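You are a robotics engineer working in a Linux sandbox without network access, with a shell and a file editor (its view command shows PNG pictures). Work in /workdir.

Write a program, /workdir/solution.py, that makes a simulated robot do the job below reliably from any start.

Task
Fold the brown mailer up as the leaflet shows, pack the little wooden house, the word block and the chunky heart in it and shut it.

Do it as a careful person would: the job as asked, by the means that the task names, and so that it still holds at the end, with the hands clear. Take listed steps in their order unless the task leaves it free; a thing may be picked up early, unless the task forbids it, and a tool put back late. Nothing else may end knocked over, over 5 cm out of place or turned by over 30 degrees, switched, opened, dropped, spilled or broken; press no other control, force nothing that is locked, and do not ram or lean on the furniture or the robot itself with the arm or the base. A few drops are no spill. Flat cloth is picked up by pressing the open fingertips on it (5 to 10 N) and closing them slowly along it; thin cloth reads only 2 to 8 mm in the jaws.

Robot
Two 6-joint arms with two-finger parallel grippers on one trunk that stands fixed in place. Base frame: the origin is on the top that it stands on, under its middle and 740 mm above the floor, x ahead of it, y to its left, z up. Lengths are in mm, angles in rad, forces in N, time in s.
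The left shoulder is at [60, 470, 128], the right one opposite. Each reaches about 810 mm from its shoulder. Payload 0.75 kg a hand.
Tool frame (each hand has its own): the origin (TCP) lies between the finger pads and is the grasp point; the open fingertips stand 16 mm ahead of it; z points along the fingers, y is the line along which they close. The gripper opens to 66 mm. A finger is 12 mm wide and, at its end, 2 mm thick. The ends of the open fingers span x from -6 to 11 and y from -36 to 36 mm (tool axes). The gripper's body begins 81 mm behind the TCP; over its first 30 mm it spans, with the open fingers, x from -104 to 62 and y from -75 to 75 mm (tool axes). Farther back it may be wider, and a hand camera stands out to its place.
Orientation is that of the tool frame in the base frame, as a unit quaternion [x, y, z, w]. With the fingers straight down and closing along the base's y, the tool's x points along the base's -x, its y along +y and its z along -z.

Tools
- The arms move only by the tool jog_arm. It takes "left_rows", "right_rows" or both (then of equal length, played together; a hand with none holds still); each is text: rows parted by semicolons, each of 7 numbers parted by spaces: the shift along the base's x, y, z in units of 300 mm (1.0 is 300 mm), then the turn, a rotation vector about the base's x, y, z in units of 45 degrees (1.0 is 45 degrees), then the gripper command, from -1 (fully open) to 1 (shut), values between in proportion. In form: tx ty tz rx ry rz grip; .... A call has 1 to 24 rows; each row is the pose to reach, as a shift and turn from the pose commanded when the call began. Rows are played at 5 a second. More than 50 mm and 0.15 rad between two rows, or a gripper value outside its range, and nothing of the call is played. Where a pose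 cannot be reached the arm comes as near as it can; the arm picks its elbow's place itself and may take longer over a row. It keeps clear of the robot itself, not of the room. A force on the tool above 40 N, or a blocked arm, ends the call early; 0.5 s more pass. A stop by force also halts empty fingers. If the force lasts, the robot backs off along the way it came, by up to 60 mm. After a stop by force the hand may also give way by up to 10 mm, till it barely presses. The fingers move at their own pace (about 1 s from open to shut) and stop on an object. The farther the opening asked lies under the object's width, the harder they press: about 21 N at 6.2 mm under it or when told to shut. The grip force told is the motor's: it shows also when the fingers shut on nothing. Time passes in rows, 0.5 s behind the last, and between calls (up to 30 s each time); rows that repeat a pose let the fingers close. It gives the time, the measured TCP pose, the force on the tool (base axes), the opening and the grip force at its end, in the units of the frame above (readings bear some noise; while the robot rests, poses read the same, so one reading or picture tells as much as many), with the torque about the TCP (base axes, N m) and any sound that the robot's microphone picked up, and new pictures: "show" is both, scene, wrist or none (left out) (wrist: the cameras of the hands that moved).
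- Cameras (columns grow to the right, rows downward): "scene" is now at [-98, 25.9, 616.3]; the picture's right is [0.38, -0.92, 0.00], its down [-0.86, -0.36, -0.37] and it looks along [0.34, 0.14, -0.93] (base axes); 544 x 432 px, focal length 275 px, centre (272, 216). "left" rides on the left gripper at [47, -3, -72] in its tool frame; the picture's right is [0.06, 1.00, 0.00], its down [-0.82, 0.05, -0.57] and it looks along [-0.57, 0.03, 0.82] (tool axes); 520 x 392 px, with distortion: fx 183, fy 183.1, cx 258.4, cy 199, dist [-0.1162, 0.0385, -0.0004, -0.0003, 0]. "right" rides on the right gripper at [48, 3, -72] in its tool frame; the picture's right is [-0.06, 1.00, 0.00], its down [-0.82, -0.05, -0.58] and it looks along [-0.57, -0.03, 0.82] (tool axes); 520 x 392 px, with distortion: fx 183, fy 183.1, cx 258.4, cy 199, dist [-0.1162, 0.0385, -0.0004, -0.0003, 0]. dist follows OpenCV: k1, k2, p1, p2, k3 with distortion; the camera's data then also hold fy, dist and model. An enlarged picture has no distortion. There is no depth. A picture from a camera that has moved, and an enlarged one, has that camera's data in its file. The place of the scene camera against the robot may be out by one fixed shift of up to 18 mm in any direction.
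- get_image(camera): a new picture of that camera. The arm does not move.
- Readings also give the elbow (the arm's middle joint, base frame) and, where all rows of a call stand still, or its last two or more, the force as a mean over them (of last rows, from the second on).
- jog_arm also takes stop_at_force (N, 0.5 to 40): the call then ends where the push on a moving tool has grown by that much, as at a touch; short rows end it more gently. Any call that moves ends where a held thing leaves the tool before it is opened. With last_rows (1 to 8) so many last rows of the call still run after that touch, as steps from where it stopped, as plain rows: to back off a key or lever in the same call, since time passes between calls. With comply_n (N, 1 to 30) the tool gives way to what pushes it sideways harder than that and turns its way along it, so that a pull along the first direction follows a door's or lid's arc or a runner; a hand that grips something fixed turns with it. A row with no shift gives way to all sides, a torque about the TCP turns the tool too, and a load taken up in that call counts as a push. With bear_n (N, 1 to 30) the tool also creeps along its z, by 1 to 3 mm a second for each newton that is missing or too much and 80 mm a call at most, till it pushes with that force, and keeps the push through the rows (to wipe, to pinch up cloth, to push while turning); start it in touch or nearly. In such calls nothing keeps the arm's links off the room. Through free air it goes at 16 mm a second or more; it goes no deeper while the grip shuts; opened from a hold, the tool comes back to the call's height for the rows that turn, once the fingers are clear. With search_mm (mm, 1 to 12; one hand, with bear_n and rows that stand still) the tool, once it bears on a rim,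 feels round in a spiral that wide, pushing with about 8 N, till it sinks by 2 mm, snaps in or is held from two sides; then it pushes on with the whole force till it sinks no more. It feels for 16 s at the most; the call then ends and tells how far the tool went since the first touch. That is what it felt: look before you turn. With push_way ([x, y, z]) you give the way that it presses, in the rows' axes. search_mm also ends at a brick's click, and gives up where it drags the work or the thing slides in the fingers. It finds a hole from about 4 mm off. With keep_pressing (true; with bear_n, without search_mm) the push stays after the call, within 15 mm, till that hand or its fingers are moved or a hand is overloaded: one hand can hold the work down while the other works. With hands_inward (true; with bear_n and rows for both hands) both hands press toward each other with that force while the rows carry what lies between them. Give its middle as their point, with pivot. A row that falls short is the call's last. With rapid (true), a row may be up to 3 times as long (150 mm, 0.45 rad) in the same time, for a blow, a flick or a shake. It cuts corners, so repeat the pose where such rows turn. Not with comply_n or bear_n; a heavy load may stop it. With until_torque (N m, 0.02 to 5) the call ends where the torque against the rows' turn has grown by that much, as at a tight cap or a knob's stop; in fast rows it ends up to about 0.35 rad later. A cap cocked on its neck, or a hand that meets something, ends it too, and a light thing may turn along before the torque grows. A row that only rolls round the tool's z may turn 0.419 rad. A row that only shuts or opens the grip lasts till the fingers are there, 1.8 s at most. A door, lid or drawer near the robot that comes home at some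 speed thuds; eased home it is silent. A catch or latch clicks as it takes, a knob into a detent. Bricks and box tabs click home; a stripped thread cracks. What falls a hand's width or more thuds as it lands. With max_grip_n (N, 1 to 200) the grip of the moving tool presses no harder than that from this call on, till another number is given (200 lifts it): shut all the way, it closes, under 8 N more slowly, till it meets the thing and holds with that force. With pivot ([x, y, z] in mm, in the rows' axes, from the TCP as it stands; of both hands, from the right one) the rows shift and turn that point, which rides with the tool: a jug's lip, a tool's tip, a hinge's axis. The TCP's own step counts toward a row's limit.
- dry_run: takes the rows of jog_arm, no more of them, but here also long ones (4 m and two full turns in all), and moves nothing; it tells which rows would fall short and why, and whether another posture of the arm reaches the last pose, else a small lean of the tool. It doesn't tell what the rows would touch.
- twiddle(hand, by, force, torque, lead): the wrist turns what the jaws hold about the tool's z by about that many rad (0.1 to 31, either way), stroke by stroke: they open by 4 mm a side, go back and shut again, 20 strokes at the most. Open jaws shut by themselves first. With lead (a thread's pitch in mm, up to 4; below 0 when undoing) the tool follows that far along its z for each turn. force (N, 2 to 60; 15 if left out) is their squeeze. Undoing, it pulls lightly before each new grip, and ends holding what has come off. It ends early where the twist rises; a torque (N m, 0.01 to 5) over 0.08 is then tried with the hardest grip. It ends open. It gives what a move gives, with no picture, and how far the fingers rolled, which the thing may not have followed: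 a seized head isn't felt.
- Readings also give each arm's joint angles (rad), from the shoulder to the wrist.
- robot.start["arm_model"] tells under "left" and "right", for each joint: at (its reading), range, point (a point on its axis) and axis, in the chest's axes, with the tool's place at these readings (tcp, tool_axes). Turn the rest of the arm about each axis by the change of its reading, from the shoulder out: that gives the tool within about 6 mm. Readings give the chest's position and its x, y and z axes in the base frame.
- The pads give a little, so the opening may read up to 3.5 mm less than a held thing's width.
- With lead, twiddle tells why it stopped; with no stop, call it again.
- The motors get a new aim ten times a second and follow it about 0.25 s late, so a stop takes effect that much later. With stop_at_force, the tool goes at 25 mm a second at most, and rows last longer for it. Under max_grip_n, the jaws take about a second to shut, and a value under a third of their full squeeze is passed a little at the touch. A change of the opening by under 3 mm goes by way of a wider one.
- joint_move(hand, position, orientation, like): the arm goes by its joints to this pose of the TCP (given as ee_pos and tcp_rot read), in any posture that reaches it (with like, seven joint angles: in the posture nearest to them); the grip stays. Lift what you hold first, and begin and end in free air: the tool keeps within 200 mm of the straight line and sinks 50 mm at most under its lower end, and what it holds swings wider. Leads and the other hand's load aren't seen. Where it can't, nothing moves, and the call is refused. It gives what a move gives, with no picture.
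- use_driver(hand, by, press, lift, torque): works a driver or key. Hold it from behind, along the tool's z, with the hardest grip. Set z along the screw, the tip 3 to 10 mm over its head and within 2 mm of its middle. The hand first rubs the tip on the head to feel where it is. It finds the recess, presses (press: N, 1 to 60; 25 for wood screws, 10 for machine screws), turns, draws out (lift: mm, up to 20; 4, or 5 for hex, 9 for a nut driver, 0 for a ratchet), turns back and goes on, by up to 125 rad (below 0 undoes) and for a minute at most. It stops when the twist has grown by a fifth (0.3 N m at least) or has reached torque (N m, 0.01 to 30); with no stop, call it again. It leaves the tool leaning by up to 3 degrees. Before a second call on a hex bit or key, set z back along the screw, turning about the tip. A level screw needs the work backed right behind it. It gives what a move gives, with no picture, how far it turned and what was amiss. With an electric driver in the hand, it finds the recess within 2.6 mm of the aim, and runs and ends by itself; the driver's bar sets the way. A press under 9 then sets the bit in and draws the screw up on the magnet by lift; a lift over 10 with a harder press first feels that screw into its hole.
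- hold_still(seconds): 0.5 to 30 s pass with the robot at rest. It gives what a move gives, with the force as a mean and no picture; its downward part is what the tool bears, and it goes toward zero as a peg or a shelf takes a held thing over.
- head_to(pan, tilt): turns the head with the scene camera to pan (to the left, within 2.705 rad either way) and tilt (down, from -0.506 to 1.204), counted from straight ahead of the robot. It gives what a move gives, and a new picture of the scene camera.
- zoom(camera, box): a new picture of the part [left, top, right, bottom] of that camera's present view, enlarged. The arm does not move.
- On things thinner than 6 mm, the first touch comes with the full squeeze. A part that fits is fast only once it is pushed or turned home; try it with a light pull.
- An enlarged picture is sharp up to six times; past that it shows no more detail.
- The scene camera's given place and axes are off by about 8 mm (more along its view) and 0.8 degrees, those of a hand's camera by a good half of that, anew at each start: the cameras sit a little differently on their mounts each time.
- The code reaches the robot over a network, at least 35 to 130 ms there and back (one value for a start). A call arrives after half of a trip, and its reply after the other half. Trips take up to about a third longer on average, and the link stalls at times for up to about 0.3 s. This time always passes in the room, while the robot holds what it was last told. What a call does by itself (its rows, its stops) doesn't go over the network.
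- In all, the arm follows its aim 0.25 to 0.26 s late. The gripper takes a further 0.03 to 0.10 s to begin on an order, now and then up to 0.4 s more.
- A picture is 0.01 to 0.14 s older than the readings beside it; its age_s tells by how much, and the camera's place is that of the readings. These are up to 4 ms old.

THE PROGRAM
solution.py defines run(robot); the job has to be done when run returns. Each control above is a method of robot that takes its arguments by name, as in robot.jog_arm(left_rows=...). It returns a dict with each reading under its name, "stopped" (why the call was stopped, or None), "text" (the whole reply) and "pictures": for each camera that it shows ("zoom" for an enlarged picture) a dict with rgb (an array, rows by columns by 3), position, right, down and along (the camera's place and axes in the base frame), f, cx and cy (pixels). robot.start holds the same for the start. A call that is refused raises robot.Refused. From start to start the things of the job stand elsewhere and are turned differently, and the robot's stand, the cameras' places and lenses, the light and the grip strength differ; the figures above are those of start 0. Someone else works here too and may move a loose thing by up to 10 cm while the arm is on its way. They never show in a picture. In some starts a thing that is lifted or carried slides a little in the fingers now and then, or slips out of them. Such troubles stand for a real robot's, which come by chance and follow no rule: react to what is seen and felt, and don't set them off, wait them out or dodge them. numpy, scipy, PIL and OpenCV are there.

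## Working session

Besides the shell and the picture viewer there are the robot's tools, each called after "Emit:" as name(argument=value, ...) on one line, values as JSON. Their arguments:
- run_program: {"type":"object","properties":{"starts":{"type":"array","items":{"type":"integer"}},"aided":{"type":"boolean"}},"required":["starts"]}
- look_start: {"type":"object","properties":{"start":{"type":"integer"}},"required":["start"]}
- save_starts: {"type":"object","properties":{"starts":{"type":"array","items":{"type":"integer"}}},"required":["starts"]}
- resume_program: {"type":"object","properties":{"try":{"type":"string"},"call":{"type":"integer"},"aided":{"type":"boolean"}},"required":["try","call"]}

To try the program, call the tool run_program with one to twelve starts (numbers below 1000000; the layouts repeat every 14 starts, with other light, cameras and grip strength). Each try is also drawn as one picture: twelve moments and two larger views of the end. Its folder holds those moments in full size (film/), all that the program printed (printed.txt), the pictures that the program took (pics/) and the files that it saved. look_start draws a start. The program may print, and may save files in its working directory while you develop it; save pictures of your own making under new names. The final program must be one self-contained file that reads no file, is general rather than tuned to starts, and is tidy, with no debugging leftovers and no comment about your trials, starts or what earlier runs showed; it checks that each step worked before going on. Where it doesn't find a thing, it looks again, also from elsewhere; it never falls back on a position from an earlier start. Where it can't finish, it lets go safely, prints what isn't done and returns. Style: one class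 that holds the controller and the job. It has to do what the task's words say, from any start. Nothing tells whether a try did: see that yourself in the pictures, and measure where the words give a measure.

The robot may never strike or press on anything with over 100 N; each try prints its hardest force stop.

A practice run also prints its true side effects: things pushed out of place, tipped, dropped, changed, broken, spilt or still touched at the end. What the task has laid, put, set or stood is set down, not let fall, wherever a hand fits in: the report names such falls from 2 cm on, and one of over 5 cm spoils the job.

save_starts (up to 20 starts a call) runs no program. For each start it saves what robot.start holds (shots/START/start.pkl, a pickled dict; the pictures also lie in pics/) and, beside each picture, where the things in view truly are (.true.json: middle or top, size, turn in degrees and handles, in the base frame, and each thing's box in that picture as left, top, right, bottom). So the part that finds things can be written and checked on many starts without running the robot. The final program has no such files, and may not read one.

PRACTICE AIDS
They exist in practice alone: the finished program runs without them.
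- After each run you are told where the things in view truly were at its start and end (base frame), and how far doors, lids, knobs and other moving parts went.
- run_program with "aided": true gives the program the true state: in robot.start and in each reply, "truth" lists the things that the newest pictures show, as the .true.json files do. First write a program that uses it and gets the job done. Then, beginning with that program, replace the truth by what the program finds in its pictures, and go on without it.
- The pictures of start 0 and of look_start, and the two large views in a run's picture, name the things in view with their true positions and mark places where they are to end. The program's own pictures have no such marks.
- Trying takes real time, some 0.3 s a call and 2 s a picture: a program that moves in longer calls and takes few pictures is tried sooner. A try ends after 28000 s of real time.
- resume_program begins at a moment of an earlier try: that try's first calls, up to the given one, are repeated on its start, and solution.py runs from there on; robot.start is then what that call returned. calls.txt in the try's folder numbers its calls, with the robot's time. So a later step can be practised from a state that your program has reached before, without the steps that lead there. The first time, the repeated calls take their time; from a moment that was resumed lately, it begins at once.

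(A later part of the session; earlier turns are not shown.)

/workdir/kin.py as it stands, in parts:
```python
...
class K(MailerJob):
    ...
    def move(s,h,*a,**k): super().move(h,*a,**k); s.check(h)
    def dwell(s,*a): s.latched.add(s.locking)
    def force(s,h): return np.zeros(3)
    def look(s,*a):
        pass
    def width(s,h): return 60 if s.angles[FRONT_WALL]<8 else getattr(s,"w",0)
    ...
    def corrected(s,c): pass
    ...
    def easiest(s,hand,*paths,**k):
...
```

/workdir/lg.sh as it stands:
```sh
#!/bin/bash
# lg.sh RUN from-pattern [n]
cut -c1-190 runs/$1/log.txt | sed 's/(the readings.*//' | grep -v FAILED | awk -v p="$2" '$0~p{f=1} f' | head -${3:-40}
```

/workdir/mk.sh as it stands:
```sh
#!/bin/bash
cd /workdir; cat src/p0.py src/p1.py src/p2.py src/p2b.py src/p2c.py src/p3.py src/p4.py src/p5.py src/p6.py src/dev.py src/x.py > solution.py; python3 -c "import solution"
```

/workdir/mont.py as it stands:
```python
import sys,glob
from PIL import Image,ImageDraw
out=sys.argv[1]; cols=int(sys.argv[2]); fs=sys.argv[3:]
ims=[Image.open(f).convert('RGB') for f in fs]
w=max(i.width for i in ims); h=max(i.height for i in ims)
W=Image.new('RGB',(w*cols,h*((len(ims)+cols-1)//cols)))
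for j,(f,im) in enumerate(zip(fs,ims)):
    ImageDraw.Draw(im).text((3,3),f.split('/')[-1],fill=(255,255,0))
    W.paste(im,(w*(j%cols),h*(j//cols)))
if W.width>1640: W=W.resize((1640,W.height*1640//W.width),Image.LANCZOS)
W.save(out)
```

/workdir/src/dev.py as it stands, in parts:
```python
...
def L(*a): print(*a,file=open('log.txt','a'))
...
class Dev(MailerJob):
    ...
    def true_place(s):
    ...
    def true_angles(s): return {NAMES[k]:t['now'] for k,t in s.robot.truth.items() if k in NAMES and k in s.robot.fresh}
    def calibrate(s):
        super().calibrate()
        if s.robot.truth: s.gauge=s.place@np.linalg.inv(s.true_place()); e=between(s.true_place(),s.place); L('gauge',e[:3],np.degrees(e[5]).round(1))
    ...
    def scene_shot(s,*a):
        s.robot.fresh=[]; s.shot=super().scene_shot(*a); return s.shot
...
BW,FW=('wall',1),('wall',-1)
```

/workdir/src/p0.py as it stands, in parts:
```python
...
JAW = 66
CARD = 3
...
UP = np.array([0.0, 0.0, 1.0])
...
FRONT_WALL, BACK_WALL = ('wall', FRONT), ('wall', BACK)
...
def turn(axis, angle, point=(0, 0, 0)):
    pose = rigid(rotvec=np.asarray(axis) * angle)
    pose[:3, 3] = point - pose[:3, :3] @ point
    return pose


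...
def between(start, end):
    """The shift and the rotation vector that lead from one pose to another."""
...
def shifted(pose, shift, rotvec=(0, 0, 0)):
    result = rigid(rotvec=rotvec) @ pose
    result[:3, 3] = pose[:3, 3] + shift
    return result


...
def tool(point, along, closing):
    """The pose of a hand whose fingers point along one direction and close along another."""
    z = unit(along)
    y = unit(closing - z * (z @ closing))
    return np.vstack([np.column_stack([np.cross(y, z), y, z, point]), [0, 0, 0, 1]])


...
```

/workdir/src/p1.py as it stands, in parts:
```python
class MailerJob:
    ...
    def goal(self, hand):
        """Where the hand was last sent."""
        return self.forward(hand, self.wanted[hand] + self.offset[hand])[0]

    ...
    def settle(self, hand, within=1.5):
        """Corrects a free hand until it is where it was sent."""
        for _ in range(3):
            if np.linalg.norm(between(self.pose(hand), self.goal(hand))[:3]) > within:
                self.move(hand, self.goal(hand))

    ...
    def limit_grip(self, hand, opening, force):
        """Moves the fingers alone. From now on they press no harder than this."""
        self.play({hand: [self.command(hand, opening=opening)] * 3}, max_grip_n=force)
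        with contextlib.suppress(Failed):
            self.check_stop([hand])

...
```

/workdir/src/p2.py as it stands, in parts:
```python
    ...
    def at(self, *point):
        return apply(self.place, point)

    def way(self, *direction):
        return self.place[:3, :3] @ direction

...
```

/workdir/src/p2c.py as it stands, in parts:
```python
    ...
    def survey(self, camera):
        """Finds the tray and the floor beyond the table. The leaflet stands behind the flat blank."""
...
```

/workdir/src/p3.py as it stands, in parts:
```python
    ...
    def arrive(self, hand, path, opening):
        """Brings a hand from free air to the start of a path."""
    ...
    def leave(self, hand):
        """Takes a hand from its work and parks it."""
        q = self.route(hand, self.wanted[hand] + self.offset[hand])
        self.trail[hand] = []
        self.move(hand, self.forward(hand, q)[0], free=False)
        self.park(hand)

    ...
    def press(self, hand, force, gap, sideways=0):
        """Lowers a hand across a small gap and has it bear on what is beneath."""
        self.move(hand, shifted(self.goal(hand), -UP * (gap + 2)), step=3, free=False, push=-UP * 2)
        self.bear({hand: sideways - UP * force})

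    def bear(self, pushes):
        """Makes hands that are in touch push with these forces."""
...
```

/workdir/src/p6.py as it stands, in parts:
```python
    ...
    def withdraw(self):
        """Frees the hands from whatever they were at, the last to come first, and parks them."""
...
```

Emit:
run_program(starts=[52,66,80,94,108,122,136,150], aided=true)

```text
start 52: the program ran to its end; ended at 210 s after 137 calls; force stops 0; side effects: none; picture: runs/063_start52/film.png
truly, at the start (base frame, mm): brown mailer middle [109.0, 121.0, 2.0], turned -86.0 degrees; little wooden house middle [258.0, -273.0, 13.0], turned 176.0 degrees; brown mailer inside top [113.0, 122.0, 3.0], turned -86.0 degrees; word block middle [178.0, -276.0, 13.0], turned 87.0 degrees; chunky heart middle [338.0, -269.0, 13.0], turned 100.0 degrees; brown mailer right lid wing middle [276.0, 32.0, 2.0], turned to 0.0 degrees (shut 90.0, open 0.0); brown mailer right back ear middle [196.0, 16.0, 2.0], turned to 0.0 degrees (shut 90.0, open 0.0); brown mailer lid middle [269.0, 132.0, 2.0], turned to -0.0 degrees (shut 90.0, open 0.0); brown mailer tuck flap middle [345.0, 137.0, 2.0], turned to -0.0 degrees (shut 90.0, open 0.0); mailer leaflet middle [497.0, 102.0, 133.0], turned -86.0 degrees; brown mailer back wall middle [190.0, 127.0, 2.0], turned to -0.0 degrees (shut 90.0, open 0.0); brown mailer right outer wall middle [117.0, 2.0, 2.0], turned to -0.0 degrees (shut 90.0, open 0.0); brown mailer right wall top middle [119.0, -30.0, 2.0], turned to 0.0 degrees (shut 90.0, open 0.0); brown mailer right inner wall middle [121.0, -61.0, 2.0], turned to 0.0 degrees (shut 90.0, open 0.0); brown mailer left lid wing middle [263.0, 232.0, 2.0], turned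 to 0.0 degrees (shut 90.0, open 0.0); brown mailer left back ear middle [182.0, 237.0, 2.0], turned to 0.0 degrees (shut 90.0, open 0.0)
truly, at the end (base frame, mm): brown mailer middle [102.0, 127.0, 2.0], turned -87.0 degrees; little wooden house middle [258.0, -273.0, 13.0], turned 176.0 degrees; brown mailer inside top [106.0, 127.0, 3.0], turned -87.0 degrees; word block middle [178.0, -276.0, 13.0], turned 87.0 degrees; chunky heart middle [338.0, -269.0, 13.0], turned 100.0 degrees; order tray middle [258.0, -273.0, 8.0], turned 92.0 degrees; brown mailer left lid wing middle [258.0, 235.0, 2.0], turned to 0.0 degrees (shut 90.0, open 0.0); brown mailer left back ear middle [176.0, 241.0, 2.0], turned to 0.0 degrees (shut 90.0, open 0.0); brown mailer left inner wall middle [93.0, 309.0, 2.0], turned to -0.0 degrees (shut 90.0, open 0.0); brown mailer left wall top middle [95.0, 278.0, 2.0], turned to -0.0 degrees (shut 90.0, open 0.0); brown mailer left outer wall middle [96.0, 246.0, 2.0], turned to 0.1 degrees (shut 90.0, open 0.0); brown mailer lid middle [262.0, 135.0, 2.0], turned to 0.0 degrees (shut 90.0, open 0.0); brown mailer tuck flap middle [338.0, 138.0, 2.0], turned to -0.0 degrees (shut 90.0, open 0.0); brown mailer back wall middle [183.0, 131.0, 2.0], turned to 0.0 degrees (shut 90.0, open 0.0); brown mailer left front ear middle [17.0, 233.0, 2.0], turned to 0.1 degrees (shut 90.0, open 0.0); mailer leaflet middle [497.0, 102.0, 133.0], turned -86.0 degrees
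truly, parts that move: brown mailer right lid wing turns from 90 (shut) to 0 (open) degrees: 0 at the start, 0 to 0 on the way, 0 at the end; brown mailer right back ear turns from 90 (shut) to 0 (open) degrees: 0 at the start, 0 to 0.2 on the way, 0.2 at the end; brown mailer lid turns from 90 (shut) to 0 (open) degrees: -0 at the start, -0 to -0 on the way, 0 at the end; brown mailer tuck flap turns from 90 (shut) to 0 (open) degrees: -0 at the start, -0 to -0 on the way, -0 at the end; brown mailer back wall turns from 90 (shut) to 0 (open) degrees: -0 at the start, -0 to -0 on the way, 0 at the end; brown mailer right outer wall turns from 90 (shut) to 0 (open) degrees: -0 at the start, -0 to 0.1 on the way, 0 at the end; brown mailer right wall top turns from 90 (shut) to 0 (open) degrees: 0 at the start, 0 to 0 on the way, -0 at the end; brown mailer right inner wall turns from 90 (shut) to 0 (open) degrees: 0 at the start, 0 to 0 on the way, 0 at the end

start 66: the program ran to its end; ended at 207 s after 134 calls; force stops 0; side effects: none; picture: runs/063_start66/film.png
truly, at the start (base frame, mm): brown mailer middle [109.0, 121.0, 2.0], turned -86.0 degrees; little wooden house middle [258.0, -273.0, 13.0], turned 176.0 degrees; brown mailer inside top [113.0, 122.0, 3.0], turned -86.0 degrees; word block middle [178.0, -276.0, 13.0], turned 87.0 degrees; chunky heart middle [338.0, -269.0, 13.0], turned 100.0 degrees; brown mailer right lid wing middle [276.0, 32.0, 2.0], turned to 0.0 degrees (shut 90.0, open 0.0); brown mailer right back ear middle [196.0, 16.0, 2.0], turned to 0.0 degrees (shut 90.0, open 0.0); brown mailer lid middle [269.0, 132.0, 2.0], turned to -0.0 degrees (shut 90.0, open 0.0); brown mailer tuck flap middle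 [345.0, 137.0, 2.0], turned to -0.0 degrees (shut 90.0, open 0.0); mailer leaflet middle [497.0, 102.0, 133.0], turned -86.0 degrees; brown mailer back wall middle [190.0, 127.0, 2.0], turned to -0.0 degrees (shut 90.0, open 0.0); brown mailer right outer wall middle [117.0, 2.0, 2.0], turned to -0.0 degrees (shut 90.0, open 0.0); brown mailer right wall top middle [119.0, -30.0, 2.0], turned to 0.0 degrees (shut 90.0, open 0.0); brown mailer right inner wall middle [121.0, -61.0, 2.0], turned to 0.0 degrees (shut 90.0, open 0.0); brown mailer left lid wing middle [263.0, 232.0, 2.0], turned to 0.0 degrees (shut 90.0, open 0.0); brown mailer left back ear middle [182.0, 237.0, 2.0], turned to 0.0 degrees (shut 90.0, open 0.0)
truly, at the end (base frame, mm): brown mailer middle [106.0, 123.0, 2.0], turned -87.0 degrees; little wooden house middle [258.0, -273.0, 13.0], turned 176.0 degrees; brown mailer inside top [110.0, 123.0, 3.0], turned -87.0 degrees; word block middle [178.0, -276.0, 13.0], turned 87.0 degrees; chunky heart middle [338.0, -269.0, 13.0], turned 100.0 degrees; order tray middle [258.0, -273.0, 8.0], turned 92.0 degrees; brown mailer left lid wing middle [261.0, 233.0, 2.0], turned to 0.0 degrees (shut 90.0, open 0.0); brown mailer left back ear middle [179.0, 238.0, 2.0], turned to 0.0 degrees (shut 90.0, open 0.0); brown mailer left inner wall middle [95.0, 305.0, 2.0], turned to 0.0 degrees (shut 90.0, open 0.0); brown mailer left wall top middle [97.0, 274.0, 2.0], turned to 0.0 degrees (shut 90.0, open 0.0); brown mailer left outer wall middle [99.0, 242.0, 2.0], turned to 0.3 degrees (shut 90.0, open 0.0); brown mailer lid middle [266.0, 133.0, 2.0], turned to 0.0 degrees (shut 90.0, open 0.0); brown mailer tuck flap middle [342.0, 137.0, 2.0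], turned to 0.0 degrees (shut 90.0, open 0.0); brown mailer back wall middle [187.0, 128.0, 2.0], turned to 0.0 degrees (shut 90.0, open 0.0); brown mailer left front ear middle [20.0, 228.0, 2.0], turned to 0.0 degrees (shut 90.0, open 0.0); mailer leaflet middle [497.0, 102.0, 133.0], turned -86.0 degrees
truly, parts that move: brown mailer right lid wing turns from 90 (shut) to 0 (open) degrees: 0 at the start, 0 to 0 on the way, 0 at the end; brown mailer right back ear turns from 90 (shut) to 0 (open) degrees: 0 at the start, 0 to 0 on the way, 0 at the end; brown mailer lid turns from 90 (shut) to 0 (open) degrees: -0 at the start, -0 to -0 on the way, 0 at the end; brown mailer tuck flap turns from 90 (shut) to 0 (open) degrees: -0 at the start, -0 to -0 on the way, 0 at the end; brown mailer back wall turns from 90 (shut) to 0 (open) degrees: -0 at the start, -0 to -0 on the way, 0 at the end; brown mailer right outer wall turns from 90 (shut) to 0 (open) degrees: -0 at the start, -0 to 0.2 on the way, 0 at the end; brown mailer right wall top turns from 90 (shut) to 0 (open) degrees: 0 at the start, 0 to 0 on the way, -0 at the end; brown mailer right inner wall turns from 90 (shut) to 0 (open) degrees: 0 at the start, 0 to 0 on the way, 0 at the end

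start 80: the program ran to its end; ended at 210 s after 137 calls; force stops 0; side effects: none; picture: runs/063_start80/film.png
truly, at the start (base frame, mm): brown mailer middle [109.0, 121.0, 2.0], turned -86.0 degrees; little wooden house middle [258.0, -273.0, 13.0], turned 176.0 degrees; brown mailer inside top [113.0, 122.0, 3.0], turned -86.0 degrees; word block middle [178.0, -276.0, 13.0], turned 87.0 degrees; chunky heart middle [338.0, -269.0, 13.0], turned 100.0 degrees; brown mailer right lid wing middle [276.0, 32.0, 2.0], turned to 0.0 degrees (shut 90.0, open 0.0); brown mailer right back ear middle [196.0, 16.0, 2.0], turned to 0.0 degrees (shut 90.0, open 0.0); brown mailer lid middle [269.0, 132.0, 2.0], turned to -0.0 degrees (shut 90.0, open 0.0); brown mailer tuck flap middle [345.0, 137.0, 2.0], turned to -0.0 degrees (shut 90.0, open 0.0); mailer leaflet middle [497.0, 102.0, 133.0], turned -86.0 degrees; brown mailer back wall middle [190.0, 127.0, 2.0], turned to -0.0 degrees (shut 90.0, open 0.0); brown mailer right outer wall middle [117.0, 2.0, 2.0], turned to -0.0 degrees (shut 90.0, open 0.0); brown mailer right wall top middle [119.0, -30.0, 2.0], turned to 0.0 degrees (shut 90.0, open 0.0); order tray middle [258.0, -273.0, 8.0], turned 92.0 degrees; brown mailer right inner wall middle [121.0, -61.0, 2.0], turned to 0.0 degrees (shut 90.0, open 0.0); brown mailer left lid wing middle [263.0, 232.0, 2.0], turned to 0.0 degrees (shut 90.0, open 0.0)
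truly, at the end (base frame, mm): brown mailer middle [105.0, 125.0, 2.0], turned -87.0 degrees; little wooden house middle [258.0, -273.0, 13.0], turned 176.0 degrees; brown mailer inside top [109.0, 125.0, 3.0], turned -87.0 degrees; word block middle [178.0, -276.0, 13.0], turned 87.0 degrees; chunky heart middle [338.0, -269.0, 13.0], turned 100.0 degrees; order tray middle [258.0, -273.0, 8.0], turned 92.0 degrees; brown mailer left lid wing middle [260.0, 233.0, 2.0], turned to 0.3 degrees (shut 90.0, open 0.0); brown mailer left back ear middle [178.0, 239.0, 2.0], turned to 0.0 degrees (shut 90.0, open 0.0); brown mailer left inner wall middle [95.0, 307.0, 3.0], turned to 0.0 degrees (shut 90.0, open 0.0); brown mailer left wall top middle [97.0, 276.0, 2.0], turned to 0.0 degrees (shut 90.0, open 0.0); brown mailer left outer wall middle [98.0, 244.0, 2.0], turned to 0.6 degrees (shut 90.0, open 0.0); brown mailer lid middle [265.0, 133.0, 2.0], turned to -0.0 degrees (shut 90.0, open 0.0); brown mailer tuck flap middle [341.0, 138.0, 2.0], turned to -0.0 degrees (shut 90.0, open 0.0); brown mailer back wall middle [186.0, 129.0, 2.0], turned to -0.0 degrees (shut 90.0, open 0.0); brown mailer left front ear middle [19.0, 230.0, 2.0], turned to 0.0 degrees (shut 90.0, open 0.0); mailer leaflet middle [497.0, 102.0, 133.0], turned -86.0 degrees
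truly, parts that move: brown mailer right lid wing turns from 90 (shut) to 0 (open) degrees: 0 at the start, 0 to 0 on the way, 0 at the end; brown mailer right back ear turns from 90 (shut) to 0 (open) degrees: 0 at the start, 0 to 0 on the way, 0 at the end; brown mailer lid turns from 90 (shut) to 0 (open) degrees: -0 at the start, -0 to -0 on the way, -0 at the end; brown mailer tuck flap turns from 90 (shut) to 0 (open) degrees: -0 at the start, -0 to -0 on the way, -0 at the end; brown mailer back wall turns from 90 (shut) to 0 (open) degrees: -0 at the start, -0 to -0 on the way, -0 at the end; brown mailer right outer wall turns from 90 (shut) to 0 (open) degrees: -0 at the start, -0 to 0.2 on the way, 0.1 at the end; brown mailer right wall top turns from 90 (shut) to 0 (open) degrees: 0 at the start, -0.1 to 0 on the way, -0.1 at the end; brown mailer right inner wall turns from 90 (shut) to 0 (open) degrees: 0 at the start, 0 to 0 on the way, 0 at the end

start 94: the program ran to its end; ended at 209 s after 140 calls; force stops 0; side effects: none; picture: runs/063_start94/film.png
truly, at the start (base frame, mm): brown mailer middle [109.0, 121.0, 2.0], turned -86.0 degrees; little wooden house middle [258.0, -273.0, 13.0], turned 176.0 degrees; brown mailer inside top [113.0, 122.0, 3.0], turned -86.0 degrees; word block middle [178.0, -276.0, 13.0], turned 87.0 degrees; chunky heart middle [338.0, -269.0, 13.0], turned 100.0 degrees; mailer leaflet middle [497.0, 102.0, 133.0], turned -86.0 degrees; brown mailer right lid wing middle [276.0, 32.0, 2.0], turned to 0.0 degrees (shut 90.0, open 0.0); brown mailer tuck flap middle [345.0, 137.0, 2.0], turned to -0.0 degrees (shut 90.0, open 0.0); brown mailer lid middle [269.0, 132.0, 2.0], turned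 to -0.0 degrees (shut 90.0, open 0.0); brown mailer right back ear middle [196.0, 16.0, 2.0], turned to 0.0 degrees (shut 90.0, open 0.0); brown mailer back wall middle [190.0, 127.0, 2.0], turned to -0.0 degrees (shut 90.0, open 0.0); brown mailer left lid wing middle [263.0, 232.0, 2.0], turned to 0.0 degrees (shut 90.0, open 0.0); order tray middle [258.0, -273.0, 8.0], turned 92.0 degrees; brown mailer right outer wall middle [117.0, 2.0, 2.0], turned to -0.0 degrees (shut 90.0, open 0.0); brown mailer right wall top middle [119.0, -30.0, 2.0], turned to 0.0 degrees (shut 90.0, open 0.0); brown mailer right inner wall middle [121.0, -61.0, 2.0], turned to 0.0 degrees (shut 90.0, open 0.0)
truly, at the end (base frame, mm): brown mailer middle [104.0, 123.0, 2.0], turned -87.0 degrees; little wooden house middle [258.0, -273.0, 13.0], turned 176.0 degrees; brown mailer inside top [108.0, 123.0, 3.0], turned -87.0 degrees; word block middle [178.0, -276.0, 13.0], turned 87.0 degrees; chunky heart middle [338.0, -269.0, 13.0], turned 100.0 degrees; order tray middle [258.0, -273.0, 8.0], turned 92.0 degrees; brown mailer left lid wing middle [260.0, 231.0, 2.0], turned to 0.0 degrees (shut 90.0, open 0.0); brown mailer left back ear middle [178.0, 237.0, 2.0], turned to 0.0 degrees (shut 90.0, open 0.0); brown mailer left inner wall middle [95.0, 306.0, 2.0], turned to 0.0 degrees (shut 90.0, open 0.0); brown mailer left wall top middle [96.0, 274.0, 2.0], turned to 0.0 degrees (shut 90.0, open 0.0); brown mailer left outer wall middle [98.0, 243.0, 2.0], turned to 0.2 degrees (shut 90.0, open 0.0); brown mailer lid middle [264.0, 131.0, 2.0], turned to 0.0 degrees (shut 90.0, open 0.0); brown mailer tuck flap middle [340.0, 135.0, 2.0], turned to 0.0 degrees (shut 90.0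, open 0.0); brown mailer back wall middle [185.0, 127.0, 2.0], turned to -0.0 degrees (shut 90.0, open 0.0); brown mailer left front ear middle [19.0, 229.0, 2.0], turned to 0.0 degrees (shut 90.0, open 0.0); mailer leaflet middle [497.0, 102.0, 133.0], turned -86.0 degrees
truly, parts that move: brown mailer right lid wing turns from 90 (shut) to 0 (open) degrees: 0 at the start, 0 to 0 on the way, 0 at the end; brown mailer tuck flap turns from 90 (shut) to 0 (open) degrees: -0 at the start, -0 to -0 on the way, 0 at the end; brown mailer lid turns from 90 (shut) to 0 (open) degrees: -0 at the start, -0 to -0 on the way, 0 at the end; brown mailer right back ear turns from 90 (shut) to 0 (open) degrees: 0 at the start, 0 to 0.2 on the way, 0.2 at the end; brown mailer back wall turns from 90 (shut) to 0 (open) degrees: -0 at the start, -0 to 0.1 on the way, -0 at the end; brown mailer left lid wing turns from 90 (shut) to 0 (open) degrees: 0 at the start, 0 to 0 on the way, 0 at the end; brown mailer right outer wall turns from 90 (shut) to 0 (open) degrees: -0 at the start, -0 to 0.2 on the way, 0 at the end; brown mailer right wall top turns from 90 (shut) to 0 (open) degrees: 0 at the start, -0.1 to 0 on the way, -0 at the end

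start 108: the program ran to its end; ended at 197 s after 132 calls; force stops 0; side effects: none; picture: runs/063_start108/film.png
truly, at the start (base frame, mm): brown mailer middle [109.0, 121.0, 2.0], turned -86.0 degrees; little wooden house middle [258.0, -273.0, 13.0], turned 176.0 degrees; brown mailer inside top [113.0, 122.0, 3.0], turned -86.0 degrees; word block middle [178.0, -276.0, 13.0], turned 87.0 degrees; chunky heart middle [338.0, -269.0, 13.0], turned 100.0 degrees; order tray middle [258.0, -273.0, 8.0], turned 92.0 degrees; brown mailer left lid wing middle [263.0, 232.0, 2.0], turned to 0.0 degrees (shut 90.0, open 0.0); brown mailer left back ear middle [182.0, 237.0, 2.0], turned to 0.0 degrees (shut 90.0, open 0.0); mailer leaflet middle [497.0, 102.0, 133.0], turned -86.0 degrees; brown mailer tuck flap middle [345.0, 137.0, 2.0], turned to -0.0 degrees (shut 90.0, open 0.0); brown mailer left inner wall middle [97.0, 304.0, 2.0], turned to 0.0 degrees (shut 90.0, open 0.0)
truly, at the end (base frame, mm): brown mailer middle [100.0, 127.0, 2.0], turned -87.0 degrees; little wooden house middle [258.0, -273.0, 13.0], turned 176.0 degrees; brown mailer inside top [104.0, 127.0, 3.0], turned -87.0 degrees; word block middle [178.0, -276.0, 13.0], turned 87.0 degrees; chunky heart middle [338.0, -269.0, 13.0], turned 100.0 degrees; order tray middle [258.0, -273.0, 8.0], turned 92.0 degrees; brown mailer left lid wing middle [256.0, 236.0, 2.0], turned to 0.0 degrees (shut 90.0, open 0.0); brown mailer left back ear middle [174.0, 241.0, 2.0], turned to 0.0 degrees (shut 90.0, open 0.0); brown mailer left inner wall middle [90.0, 309.0, 2.0], turned to 0.0 degrees (shut 90.0, open 0.0); brown mailer left wall top middle [92.0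, 278.0, 2.0], turned to 0.0 degrees (shut 90.0, open 0.0); brown mailer left outer wall middle [94.0, 246.0, 2.0], turned to 0.2 degrees (shut 90.0, open 0.0); brown mailer lid middle [260.0, 136.0, 2.0], turned to 0.0 degrees (shut 90.0, open 0.0); brown mailer tuck flap middle [336.0, 140.0, 2.0], turned to 0.0 degrees (shut 90.0, open 0.0); brown mailer back wall middle [181.0, 131.0, 2.0], turned to -0.0 degrees (shut 90.0, open 0.0); brown mailer left front ear middle [15.0, 233.0, 2.0], turned to 0.1 degrees (shut 90.0, open 0.0); mailer leaflet middle [497.0, 102.0, 133.0], turned -86.0 degrees
truly, parts that move: brown mailer left lid wing turns from 90 (shut) to 0 (open) degrees: 0 at the start, 0 to 0 on the way, 0 at the end; brown mailer left back ear turns from 90 (shut) to 0 (open) degrees: 0 at the start, 0 to 0 on the way, 0 at the end; brown mailer tuck flap turns from 90 (shut) to 0 (open) degrees: -0 at the start, -0 to -0 on the way, 0 at the end; brown mailer left inner wall turns from 90 (shut) to 0 (open) degrees: 0 at the start, 0 to 0 on the way, 0 at the end; brown mailer right inner wall turns from 90 (shut) to 0 (open) degrees: 0 at the start, 0 to 0 on the way, 0 at the end; brown mailer right wall top turns from 90 (shut) to 0 (open) degrees: 0 at the start, 0 to 0 on the way, -0 at the end; brown mailer right back ear turns from 90 (shut) to 0 (open) degrees: 0 at the start, 0 to 0.2 on the way, 0.2 at the end; brown mailer left wall top turns from 90 (shut) to 0 (open) degrees: 0 at the start, 0 to 0 on the way, 0 at the end

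start 122: the program ran to its end; ended at 209 s after 138 calls; force stops 0; side effects: none; picture: runs/063_start122/film.png
truly, at the start (base frame, mm): brown mailer middle [109.0, 121.0, 2.0], turned -86.0 degrees; little wooden house middle [258.0, -273.0, 13.0], turned 176.0 degrees; brown mailer inside top [113.0, 122.0, 3.0], turned -86.0 degrees; word block middle [178.0, -276.0, 13.0], turned 87.0 degrees; chunky heart middle [338.0, -269.0, 13.0], turned 100.0 degrees; brown mailer right lid wing middle [276.0, 32.0, 2.0], turned to 0.0 degrees (shut 90.0, open 0.0); brown mailer right back ear middle [196.0, 16.0, 2.0], turned to 0.0 degrees (shut 90.0, open 0.0); brown mailer lid middle [269.0, 132.0, 2.0], turned to -0.0 degrees (shut 90.0, open 0.0); brown mailer tuck flap middle [345.0, 137.0, 2.0], turned to -0.0 degrees (shut 90.0, open 0.0); mailer leaflet middle [497.0, 102.0, 133.0], turned -86.0 degrees; brown mailer back wall middle [190.0, 127.0, 2.0], turned to -0.0 degrees (shut 90.0, open 0.0); brown mailer right outer wall middle [117.0, 2.0, 2.0], turned to -0.0 degrees (shut 90.0, open 0.0); brown mailer right wall top middle [119.0, -30.0, 2.0], turned to 0.0 degrees (shut 90.0, open 0.0); brown mailer right inner wall middle [121.0, -61.0, 2.0], turned to 0.0 degrees (shut 90.0, open 0.0); brown mailer left lid wing middle [263.0, 232.0, 2.0], turned to 0.0 degrees (shut 90.0, open 0.0); brown mailer left back ear middle [182.0, 237.0, 2.0], turned to 0.0 degrees (shut 90.0, open 0.0)
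truly, at the end (base frame, mm): brown mailer middle [104.0, 124.0, 2.0], turned -86.0 degrees; little wooden house middle [258.0, -273.0, 13.0], turned 176.0 degrees; brown mailer inside top [108.0, 125.0, 3.0], turned -86.0 degrees; word block middle [178.0, -276.0, 13.0], turned 87.0 degrees; chunky heart middle [338.0, -269.0, 13.0], turned 100.0 degrees; order tray middle [258.0, -273.0, 8.0], turned 92.0 degrees; brown mailer left lid wing middle [258.0, 234.0, 2.0], turned to 0.0 degrees (shut 90.0, open 0.0); brown mailer left back ear middle [176.0, 239.0, 2.0], turned to 0.0 degrees (shut 90.0, open 0.0); brown mailer left inner wall middle [92.0, 307.0, 2.0], turned to -0.0 degrees (shut 90.0, open 0.0); brown mailer left wall top middle [94.0, 275.0, 2.0], turned to 0.0 degrees (shut 90.0, open 0.0); brown mailer left outer wall middle [96.0, 244.0, 2.0], turned to 0.2 degrees (shut 90.0, open 0.0); brown mailer lid middle [264.0, 134.0, 2.0], turned to 0.0 degrees (shut 90.0, open 0.0); brown mailer tuck flap middle [339.0, 139.0, 2.0], turned to -0.0 degrees (shut 90.0, open 0.0); brown mailer back wall middle [185.0, 129.0, 2.0], turned to 0.0 degrees (shut 90.0, open 0.0); brown mailer left front ear middle [17.0, 230.0, 2.0], turned to 0.0 degrees (shut 90.0, open 0.0); mailer leaflet middle [497.0, 102.0, 133.0], turned -86.0 degrees
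truly, parts that move: brown mailer right lid wing turns from 90 (shut) to 0 (open) degrees: 0 at the start, 0 to 0 on the way, 0 at the end; brown mailer right back ear turns from 90 (shut) to 0 (open) degrees: 0 at the start, 0 to 0.1 on the way, 0.1 at the end; brown mailer lid turns from 90 (shut) to 0 (open) degrees: -0 at the start, -0 to -0 on the way, 0 at the end; brown mailer tuck flap turns from 90 (shut) to 0 (open) degrees: -0 at the start, -0 to -0 on the way, -0 at the end; brown mailer back wall turns from 90 (shut) to 0 (open) degrees: -0 at the start, -0 to -0 on the way, 0 at the end; brown mailer right outer wall turns from 90 (shut) to 0 (open) degrees: -0 at the start, -0 to -0 on the way, 0 at the end; brown mailer right wall top turns from 90 (shut) to 0 (open) degrees: 0 at the start, 0 to 0 on the way, -0 at the end; brown mailer right inner wall turns from 90 (shut) to 0 (open) degrees: 0 at the start, 0 to 0 on the way, 0 at the end

start 136: the program ran to its end; ended at 206 s after 141 calls; force stops 0; side effects: none; picture: runs/063_start136/film.png
truly, at the start (base frame, mm): brown mailer middle [109.0, 121.0, 2.0], turned -86.0 degrees; little wooden house middle [258.0, -273.0, 13.0], turned 176.0 degrees; brown mailer inside top [113.0, 122.0, 3.0], turned -86.0 degrees; word block middle [178.0, -276.0, 13.0], turned 87.0 degrees; chunky heart middle [338.0, -269.0, 13.0], turned 100.0 degrees; order tray middle [258.0, -273.0, 8.0], turned 92.0 degrees; brown mailer left lid wing middle [263.0, 232.0, 2.0], turned to 0.0 degrees (shut 90.0, open 0.0); brown mailer left back ear middle [182.0, 237.0, 2.0], turned to 0.0 degrees (shut 90.0, open 0.0); brown mailer tuck flap middle [345.0, 137.0, 2.0], turned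 to -0.0 degrees (shut 90.0, open 0.0); brown mailer left inner wall middle [97.0, 304.0, 2.0], turned to 0.0 degrees (shut 90.0, open 0.0); mailer leaflet middle [497.0, 102.0, 133.0], turned -86.0 degrees; brown mailer left wall top middle [99.0, 272.0, 2.0], turned to 0.0 degrees (shut 90.0, open 0.0); brown mailer lid middle [269.0, 132.0, 2.0], turned to -0.0 degrees (shut 90.0, open 0.0); brown mailer left outer wall middle [102.0, 241.0, 2.0], turned to -0.0 degrees (shut 90.0, open 0.0); brown mailer right inner wall middle [121.0, -61.0, 2.0], turned to 0.0 degrees (shut 90.0, open 0.0); brown mailer right wall top middle [119.0, -30.0, 2.0], turned to 0.0 degrees (shut 90.0, open 0.0)
truly, at the end (base frame, mm): brown mailer middle [105.0, 124.0, 2.0], turned -87.0 degrees; little wooden house middle [258.0, -273.0, 13.0], turned 176.0 degrees; brown mailer inside top [109.0, 124.0, 3.0], turned -87.0 degrees; word block middle [178.0, -276.0, 13.0], turned 87.0 degrees; chunky heart middle [338.0, -269.0, 13.0], turned 100.0 degrees; order tray middle [258.0, -273.0, 8.0], turned 92.0 degrees; brown mailer left lid wing middle [261.0, 232.0, 2.0], turned to 0.1 degrees (shut 90.0, open 0.0); brown mailer left back ear middle [179.0, 238.0, 2.0], turned to 0.1 degrees (shut 90.0, open 0.0); brown mailer left inner wall middle [96.0, 306.0, 2.0], turned to 0.0 degrees (shut 90.0, open 0.0); brown mailer left wall top middle [97.0, 275.0, 2.0], turned to 0.0 degrees (shut 90.0, open 0.0); brown mailer left outer wall middle [99.0, 243.0, 2.0], turned to 0.3 degrees (shut 90.0, open 0.0); brown mailer lid middle [265.0, 132.0, 2.0], turned to 0.0 degrees (shut 90.0, open 0.0); brown mailer tuck flap middle [341.0, 136.0, 2.0], turned to 0.0 degrees (shut 90.0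, open 0.0); brown mailer back wall middle [186.0, 128.0, 2.0], turned to -0.0 degrees (shut 90.0, open 0.0); brown mailer left front ear middle [20.0, 230.0, 2.0], turned to 0.1 degrees (shut 90.0, open 0.0); mailer leaflet middle [497.0, 102.0, 133.0], turned -86.0 degrees
truly, parts that move: brown mailer left lid wing turns from 90 (shut) to 0 (open) degrees: 0 at the start, 0 to 0.1 on the way, 0.1 at the end; brown mailer left back ear turns from 90 (shut) to 0 (open) degrees: 0 at the start, 0 to 0.1 on the way, 0.1 at the end; brown mailer tuck flap turns from 90 (shut) to 0 (open) degrees: -0 at the start, -0 to -0 on the way, 0 at the end; brown mailer left inner wall turns from 90 (shut) to 0 (open) degrees: 0 at the start, 0 to 0 on the way, 0 at the end; brown mailer left wall top turns from 90 (shut) to 0 (open) degrees: 0 at the start, 0 to 0 on the way, 0 at the end; brown mailer lid turns from 90 (shut) to 0 (open) degrees: -0 at the start, -0 to -0 on the way, 0 at the end; brown mailer left outer wall turns from 90 (shut) to 0 (open) degrees: -0 at the start, -0 to 0.4 on the way, 0.3 at the end; brown mailer right inner wall turns from 90 (shut) to 0 (open) degrees: 0 at the start, 0 to 0 on the way, 0 at the end

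start 150: the program ran to its end; ended at 215 s after 138 calls; force stops 0; side effects: none; picture: runs/063_start150/film.png
truly, at the start (base frame, mm): brown mailer middle [109.0, 121.0, 2.0], turned -86.0 degrees; little wooden house middle [258.0, -273.0, 13.0], turned 176.0 degrees; brown mailer inside top [113.0, 122.0, 3.0], turned -86.0 degrees; word block middle [178.0, -276.0, 13.0], turned 87.0 degrees; chunky heart middle [338.0, -269.0, 13.0], turned 100.0 degrees; mailer leaflet middle [497.0, 102.0, 133.0], turned -86.0 degrees; brown mailer right lid wing middle [276.0, 32.0, 2.0], turned to 0.0 degrees (shut 90.0, open 0.0); brown mailer tuck flap middle [345.0, 137.0, 2.0], turned to -0.0 degrees (shut 90.0, open 0.0); brown mailer lid middle [269.0, 132.0, 2.0], turned to -0.0 degrees (shut 90.0, open 0.0); brown mailer right back ear middle [196.0, 16.0, 2.0], turned to 0.0 degrees (shut 90.0, open 0.0); brown mailer back wall middle [190.0, 127.0, 2.0], turned to -0.0 degrees (shut 90.0, open 0.0); order tray middle [258.0, -273.0, 8.0], turned 92.0 degrees; brown mailer left lid wing middle [263.0, 232.0, 2.0], turned to 0.0 degrees (shut 90.0, open 0.0); brown mailer right outer wall middle [117.0, 2.0, 2.0], turned to -0.0 degrees (shut 90.0, open 0.0); brown mailer right wall top middle [119.0, -30.0, 2.0], turned to 0.0 degrees (shut 90.0, open 0.0); brown mailer right inner wall middle [121.0, -61.0, 2.0], turned to 0.0 degrees (shut 90.0, open 0.0)
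truly, at the end (base frame, mm): brown mailer middle [105.0, 127.0, 2.0], turned -88.0 degrees; little wooden house middle [258.0, -273.0, 13.0], turned 176.0 degrees; brown mailer inside top [109.0, 127.0, 3.0], turned -88.0 degrees; word block middle [178.0, -276.0, 13.0], turned 87.0 degrees; chunky heart middle [338.0, -269.0, 13.0], turned 100.0 degrees; order tray middle [258.0, -273.0, 8.0], turned 92.0 degrees; brown mailer left lid wing middle [263.0, 232.0, 2.0], turned to 0.0 degrees (shut 90.0, open 0.0); brown mailer left back ear middle [182.0, 240.0, 2.0], turned to 0.1 degrees (shut 90.0, open 0.0); brown mailer left inner wall middle [100.0, 310.0, 2.0], turned to -0.0 degrees (shut 90.0, open 0.0); brown mailer left wall top middle [101.0, 278.0, 2.0], turned to 0.0 degrees (shut 90.0, open 0.0); brown mailer left outer wall middle [102.0, 247.0, 2.0], turned to 0.2 degrees (shut 90.0, open 0.0); brown mailer lid middle [266.0, 132.0, 2.0], turned to -0.0 degrees (shut 90.0, open 0.0); brown mailer tuck flap middle [341.0, 134.0, 2.0], turned to 0.0 degrees (shut 90.0, open 0.0); brown mailer back wall middle [186.0, 130.0, 2.0], turned to 0.0 degrees (shut 90.0, open 0.0); brown mailer left front ear middle [22.0, 235.0, 2.0], turned to 0.3 degrees (shut 90.0, open 0.0); mailer leaflet middle [497.0, 102.0, 133.0], turned -86.0 degrees
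truly, parts that move: brown mailer right lid wing turns from 90 (shut) to 0 (open) degrees: 0 at the start, 0 to 0 on the way, 0 at the end; brown mailer tuck flap turns from 90 (shut) to 0 (open) degrees: -0 at the start, -0 to -0 on the way, 0 at the end; brown mailer lid turns from 90 (shut) to 0 (open) degrees: -0 at the start, -0 to -0 on the way, -0 at the end; brown mailer right back ear turns from 90 (shut) to 0 (open) degrees: 0 at the start, 0 to 0.1 on the way, 0.1 at the end; brown mailer back wall turns from 90 (shut) to 0 (open) degrees: -0 at the start, -0 to 0.1 on the way, 0 at the end; brown mailer left lid wing turns from 90 (shut) to 0 (open) degrees: 0 at the start, 0 to 0 on the way, 0 at the end; brown mailer right outer wall turns from 90 (shut) to 0 (open) degrees: -0 at the start, -0 to 0.3 on the way, 0.3 at the end; brown mailer right wall top turns from 90 (shut) to 0 (open) degrees: 0 at the start, 0 to 0 on the way, -0 at the end
```

```bash
cd /workdir; ./lg.sh 063_start52 "variant" 26; ./lg.sh 063_start94 "variant" 18; python3 mont.py v/a.png 3 runs/063_start52/film/0[5-9]*.png runs/063_start52/film/10*.png
```

```text
variant /workdir/runs/063_start52 6 18
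crease_front left #53 t=78 real=53
   tight left 1.3/27
   #61 pressed: moved [ 0. -0.] -0.0 
    l tip [-34.8 -81.    0.8] err [ 0.  -0.1 -0.2] F [ 6.1  0.1 15.3] w 65.9 q [ 98   8 124  -6  48  13]
      grip 0.0
   #64 dwell: moved [-0.2 -0.4] 0.0 
   #65 shut: moved [-0.2 -0.4] 0.0 
    l tip [-35.  -79.7   0.8] err [-0.2  1.2 -0.2] F [ 4.5  0.6 19.1] w 61.8 q [ 98   8 124  -6  48  13]
      grip 5.6
   #67 lift: moved [-1.6 -2.5] -0.3 
    l tip [-38.6 -78.    6.9] err [-3.9  2.5 -1. ] F [ 2.3 -0.4  0.3] w 47.8 q [ 90   6 126  10  49  -7]
      grip 0.0
   #69 lift: moved [-2.2 -2.7] -0.3 
    l tip [-41.7 -71.1   8.6] err [-6.9  6.  -9. ] F [-4.4 -1.1  0.5] w 17.7 q [ 78   9 126  29  55 -31]
      grip 0.0
   #71 lift: moved [-2.2 -2.7] -0.3 
    l tip [-40.1 -60.4  14.6] err [ -5.4   7.9 -13.6] F [-3.8 -1.1  0.3] w 0.0 q [ 65  19 122  44  70 -53]
      grip 0.0
   #73 dwell: moved [-2.2 -2.7] -0.3 
  #80 SEEN 0.96 1s [108. 123.] -86 FW=0 e+f=8 | ERR [-0. -0.] -0 
   #81 after: moved [-0.   0.5] 0.0 
crease_front left #81 t=124 real=84
   tight left 1.2/27
   #89 pressed: moved [-0.   0.4] -0.0 
    l tip [-35.3 -80.6   1.2] err [-0.1 -0.   0. ] F [ 5.2  0.1 18.9] w 66.0 q [ 98   8 125  -5  48  12]
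variant /workdir/runs/063_start94 9 15
crease_front left #53 t=75 real=52
   tight left 1.3/27
   #62 pressed: moved [0. 0.] 0.0 
    l tip [-35.2 -81.1   0.9] err [-0.   0.1 -0.1] F [ 6.2 -0.9 15.4] w 65.9 q [ 98   8 124  -6  48  13]
      grip 0.1
   #65 dwell: moved [-0.2  0. ] 0.0 
   #66 shut: moved [-0.2  0. ] 0.0 
    l tip [-35.3 -79.    0.7] err [-0.2  2.2 -0.3] F [ 6.1  1.8 16.4] w 62.0 q [ 98   8 124  -6  48  13]
      grip 8.0
   #68 lift: moved [-1.2 -2.7] -0.3 
    l tip [-38.4 -78.7   6.3] err [-3.2  1.9 -1.6] F [ 2.7 -0.1 -1.1] w 44.6 q [ 90   7 125  10  48  -6]
      grip 0.0
   #70 lift: moved [-1.2 -2.7] -0.3 
    l tip [-42.1 -73.5   9.1] err [-7.   3.9 -8.6] F [-4.7 -0.8  0.9] w 10.0 q [ 78   9 126  29  55 -31]
      grip 0.0
   #72 lift: moved [-1.2 -2.7] -0.3 
    l tip [-40.5 -62.2  16.3] err [ -5.4   6.3 -11.9] F [-3.6 -1.9  0.8] w 0.0 q [ 65  19 122  44  71 -52]
```

View /workdir/v/a.png

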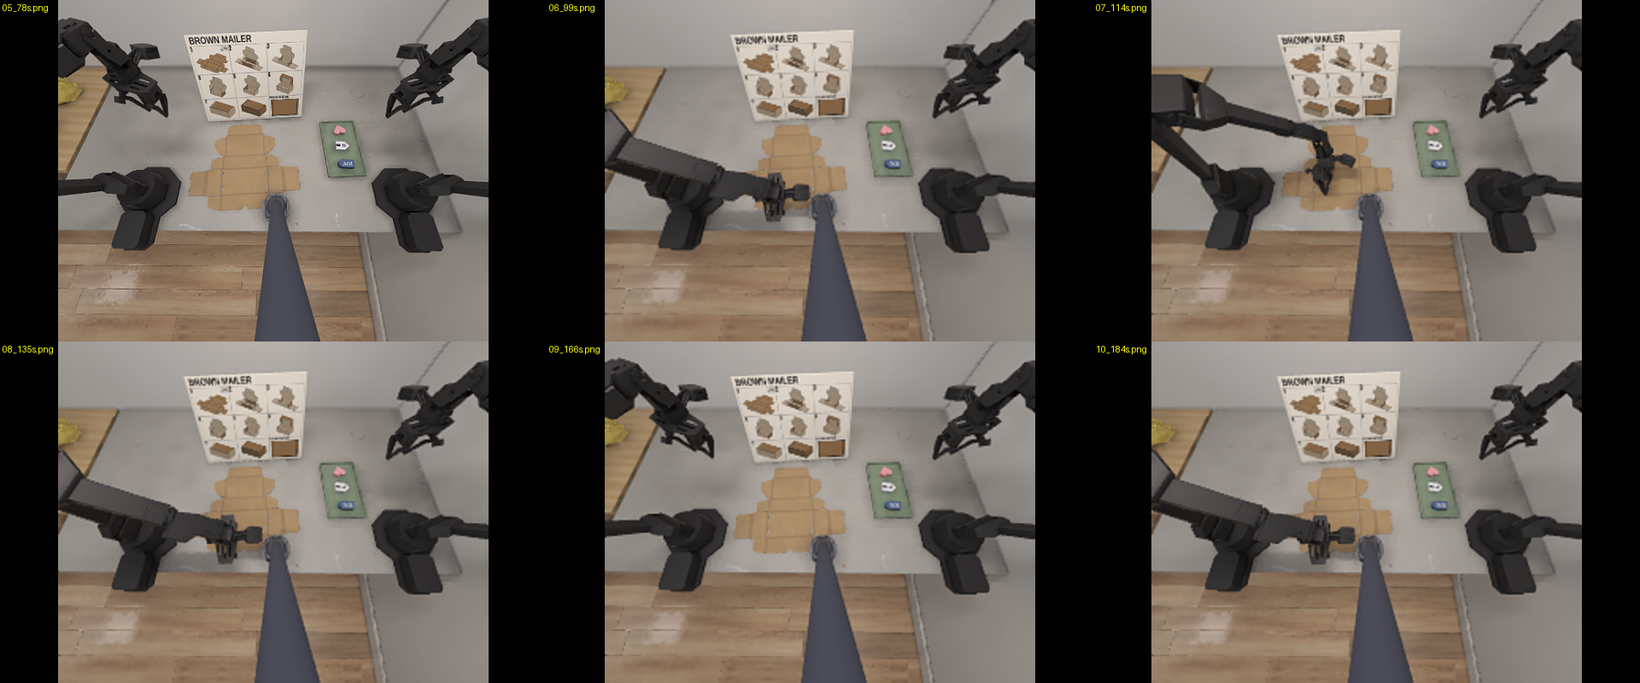

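```bash
cd /workdir && cat > src/x.py <<'E'

def trial(j,squeeze,force,first=-2,gap=4,sink=0):
    hand='left'; along=-35
    heel = j.at(along, JAW - gap - 109.7, CARD)
    grasp = tool(heel - j.way(0, JAW / 2, 0), -UP, j.way(0, 1, 0))
    A=(first,0,2,4,6,9,12,16,22,30,40,50)
    poses = [turn(j.way(-1, 0, 0), math.radians(a), heel) @ grasp for a in A]
    path = j.easiest(hand, [shifted(poses[0], UP * 8), *poses])
    j.arrive(hand, path, JAW); j.settle(hand,1); j.press(hand, force, 8)
    I=np.linalg.inv(j.place)
    def note(tag):
        P=I@j.pose(hand); w=j.width(hand); d=P[:3,1]*np.sign(P[1,1])
        j.scene_shot(j.at(0,25,50),195); e=between(j.place,j.gauge@j.true_place())
        L(f"  {tag:>5} tilt {np.degrees(math.asin(-d[2])):.1f} w {w} g {j.reply[hand+'_grip_force']} in {(P[:3,3]+d*w/2)[1:]} out {(P[:3,3]-d*w/2)[1:]} F {I[:3,:3]@j.force(hand)} blank {(I[:3,:3]@e[:3])[:2]} FW {j.true_angles().get(FW)} ear {j.true_angles().get(('ear',-1,-1))}")
    note('press')
    try:
        j.limit_grip(hand,0,squeeze); j.dwell(1); note('shut')
        shift = j.goal(hand)[:3, 3] - path[1][:3, 3]
        for a,pose in zip(A[1:],path[2:]):
            if j.width(hand)<54: break
            j.move(hand, shifted(pose, shift-UP*sink), step=4, free=False, push=-UP * force); note(a)
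        j.bear({hand: np.zeros(3)})
    finally: j.limit_grip(hand, JAW, 200)
    j.move(hand, shifted(j.goal(hand), UP * 30), free=False); j.leave(hand)
def experiment(j):
    j.verbose=0
    j.calibrate(); j.survey(j.corrected(('scene', j.view, j.view)))
    k=int(re.search(r'start(\d+)',os.getcwd())[1])//14
    for sq,fo,first in (((6,18,-3),(11,22,-3),(15,26,-3)),((13,26,-4),(20,26,-2),(9,26,-2)))[k%2]:
        before=(j.place,dict(j.angles)); L('variant',sq,fo,first)
        try: trial(j,sq,fo,first)
        except Failed as e: L('failed',e); j.withdraw()
        j.look({FRONT_WALL:36},before)
        if j.angles[FRONT_WALL]>8: break
E
./mk.sh
```

```text
(no output)
```

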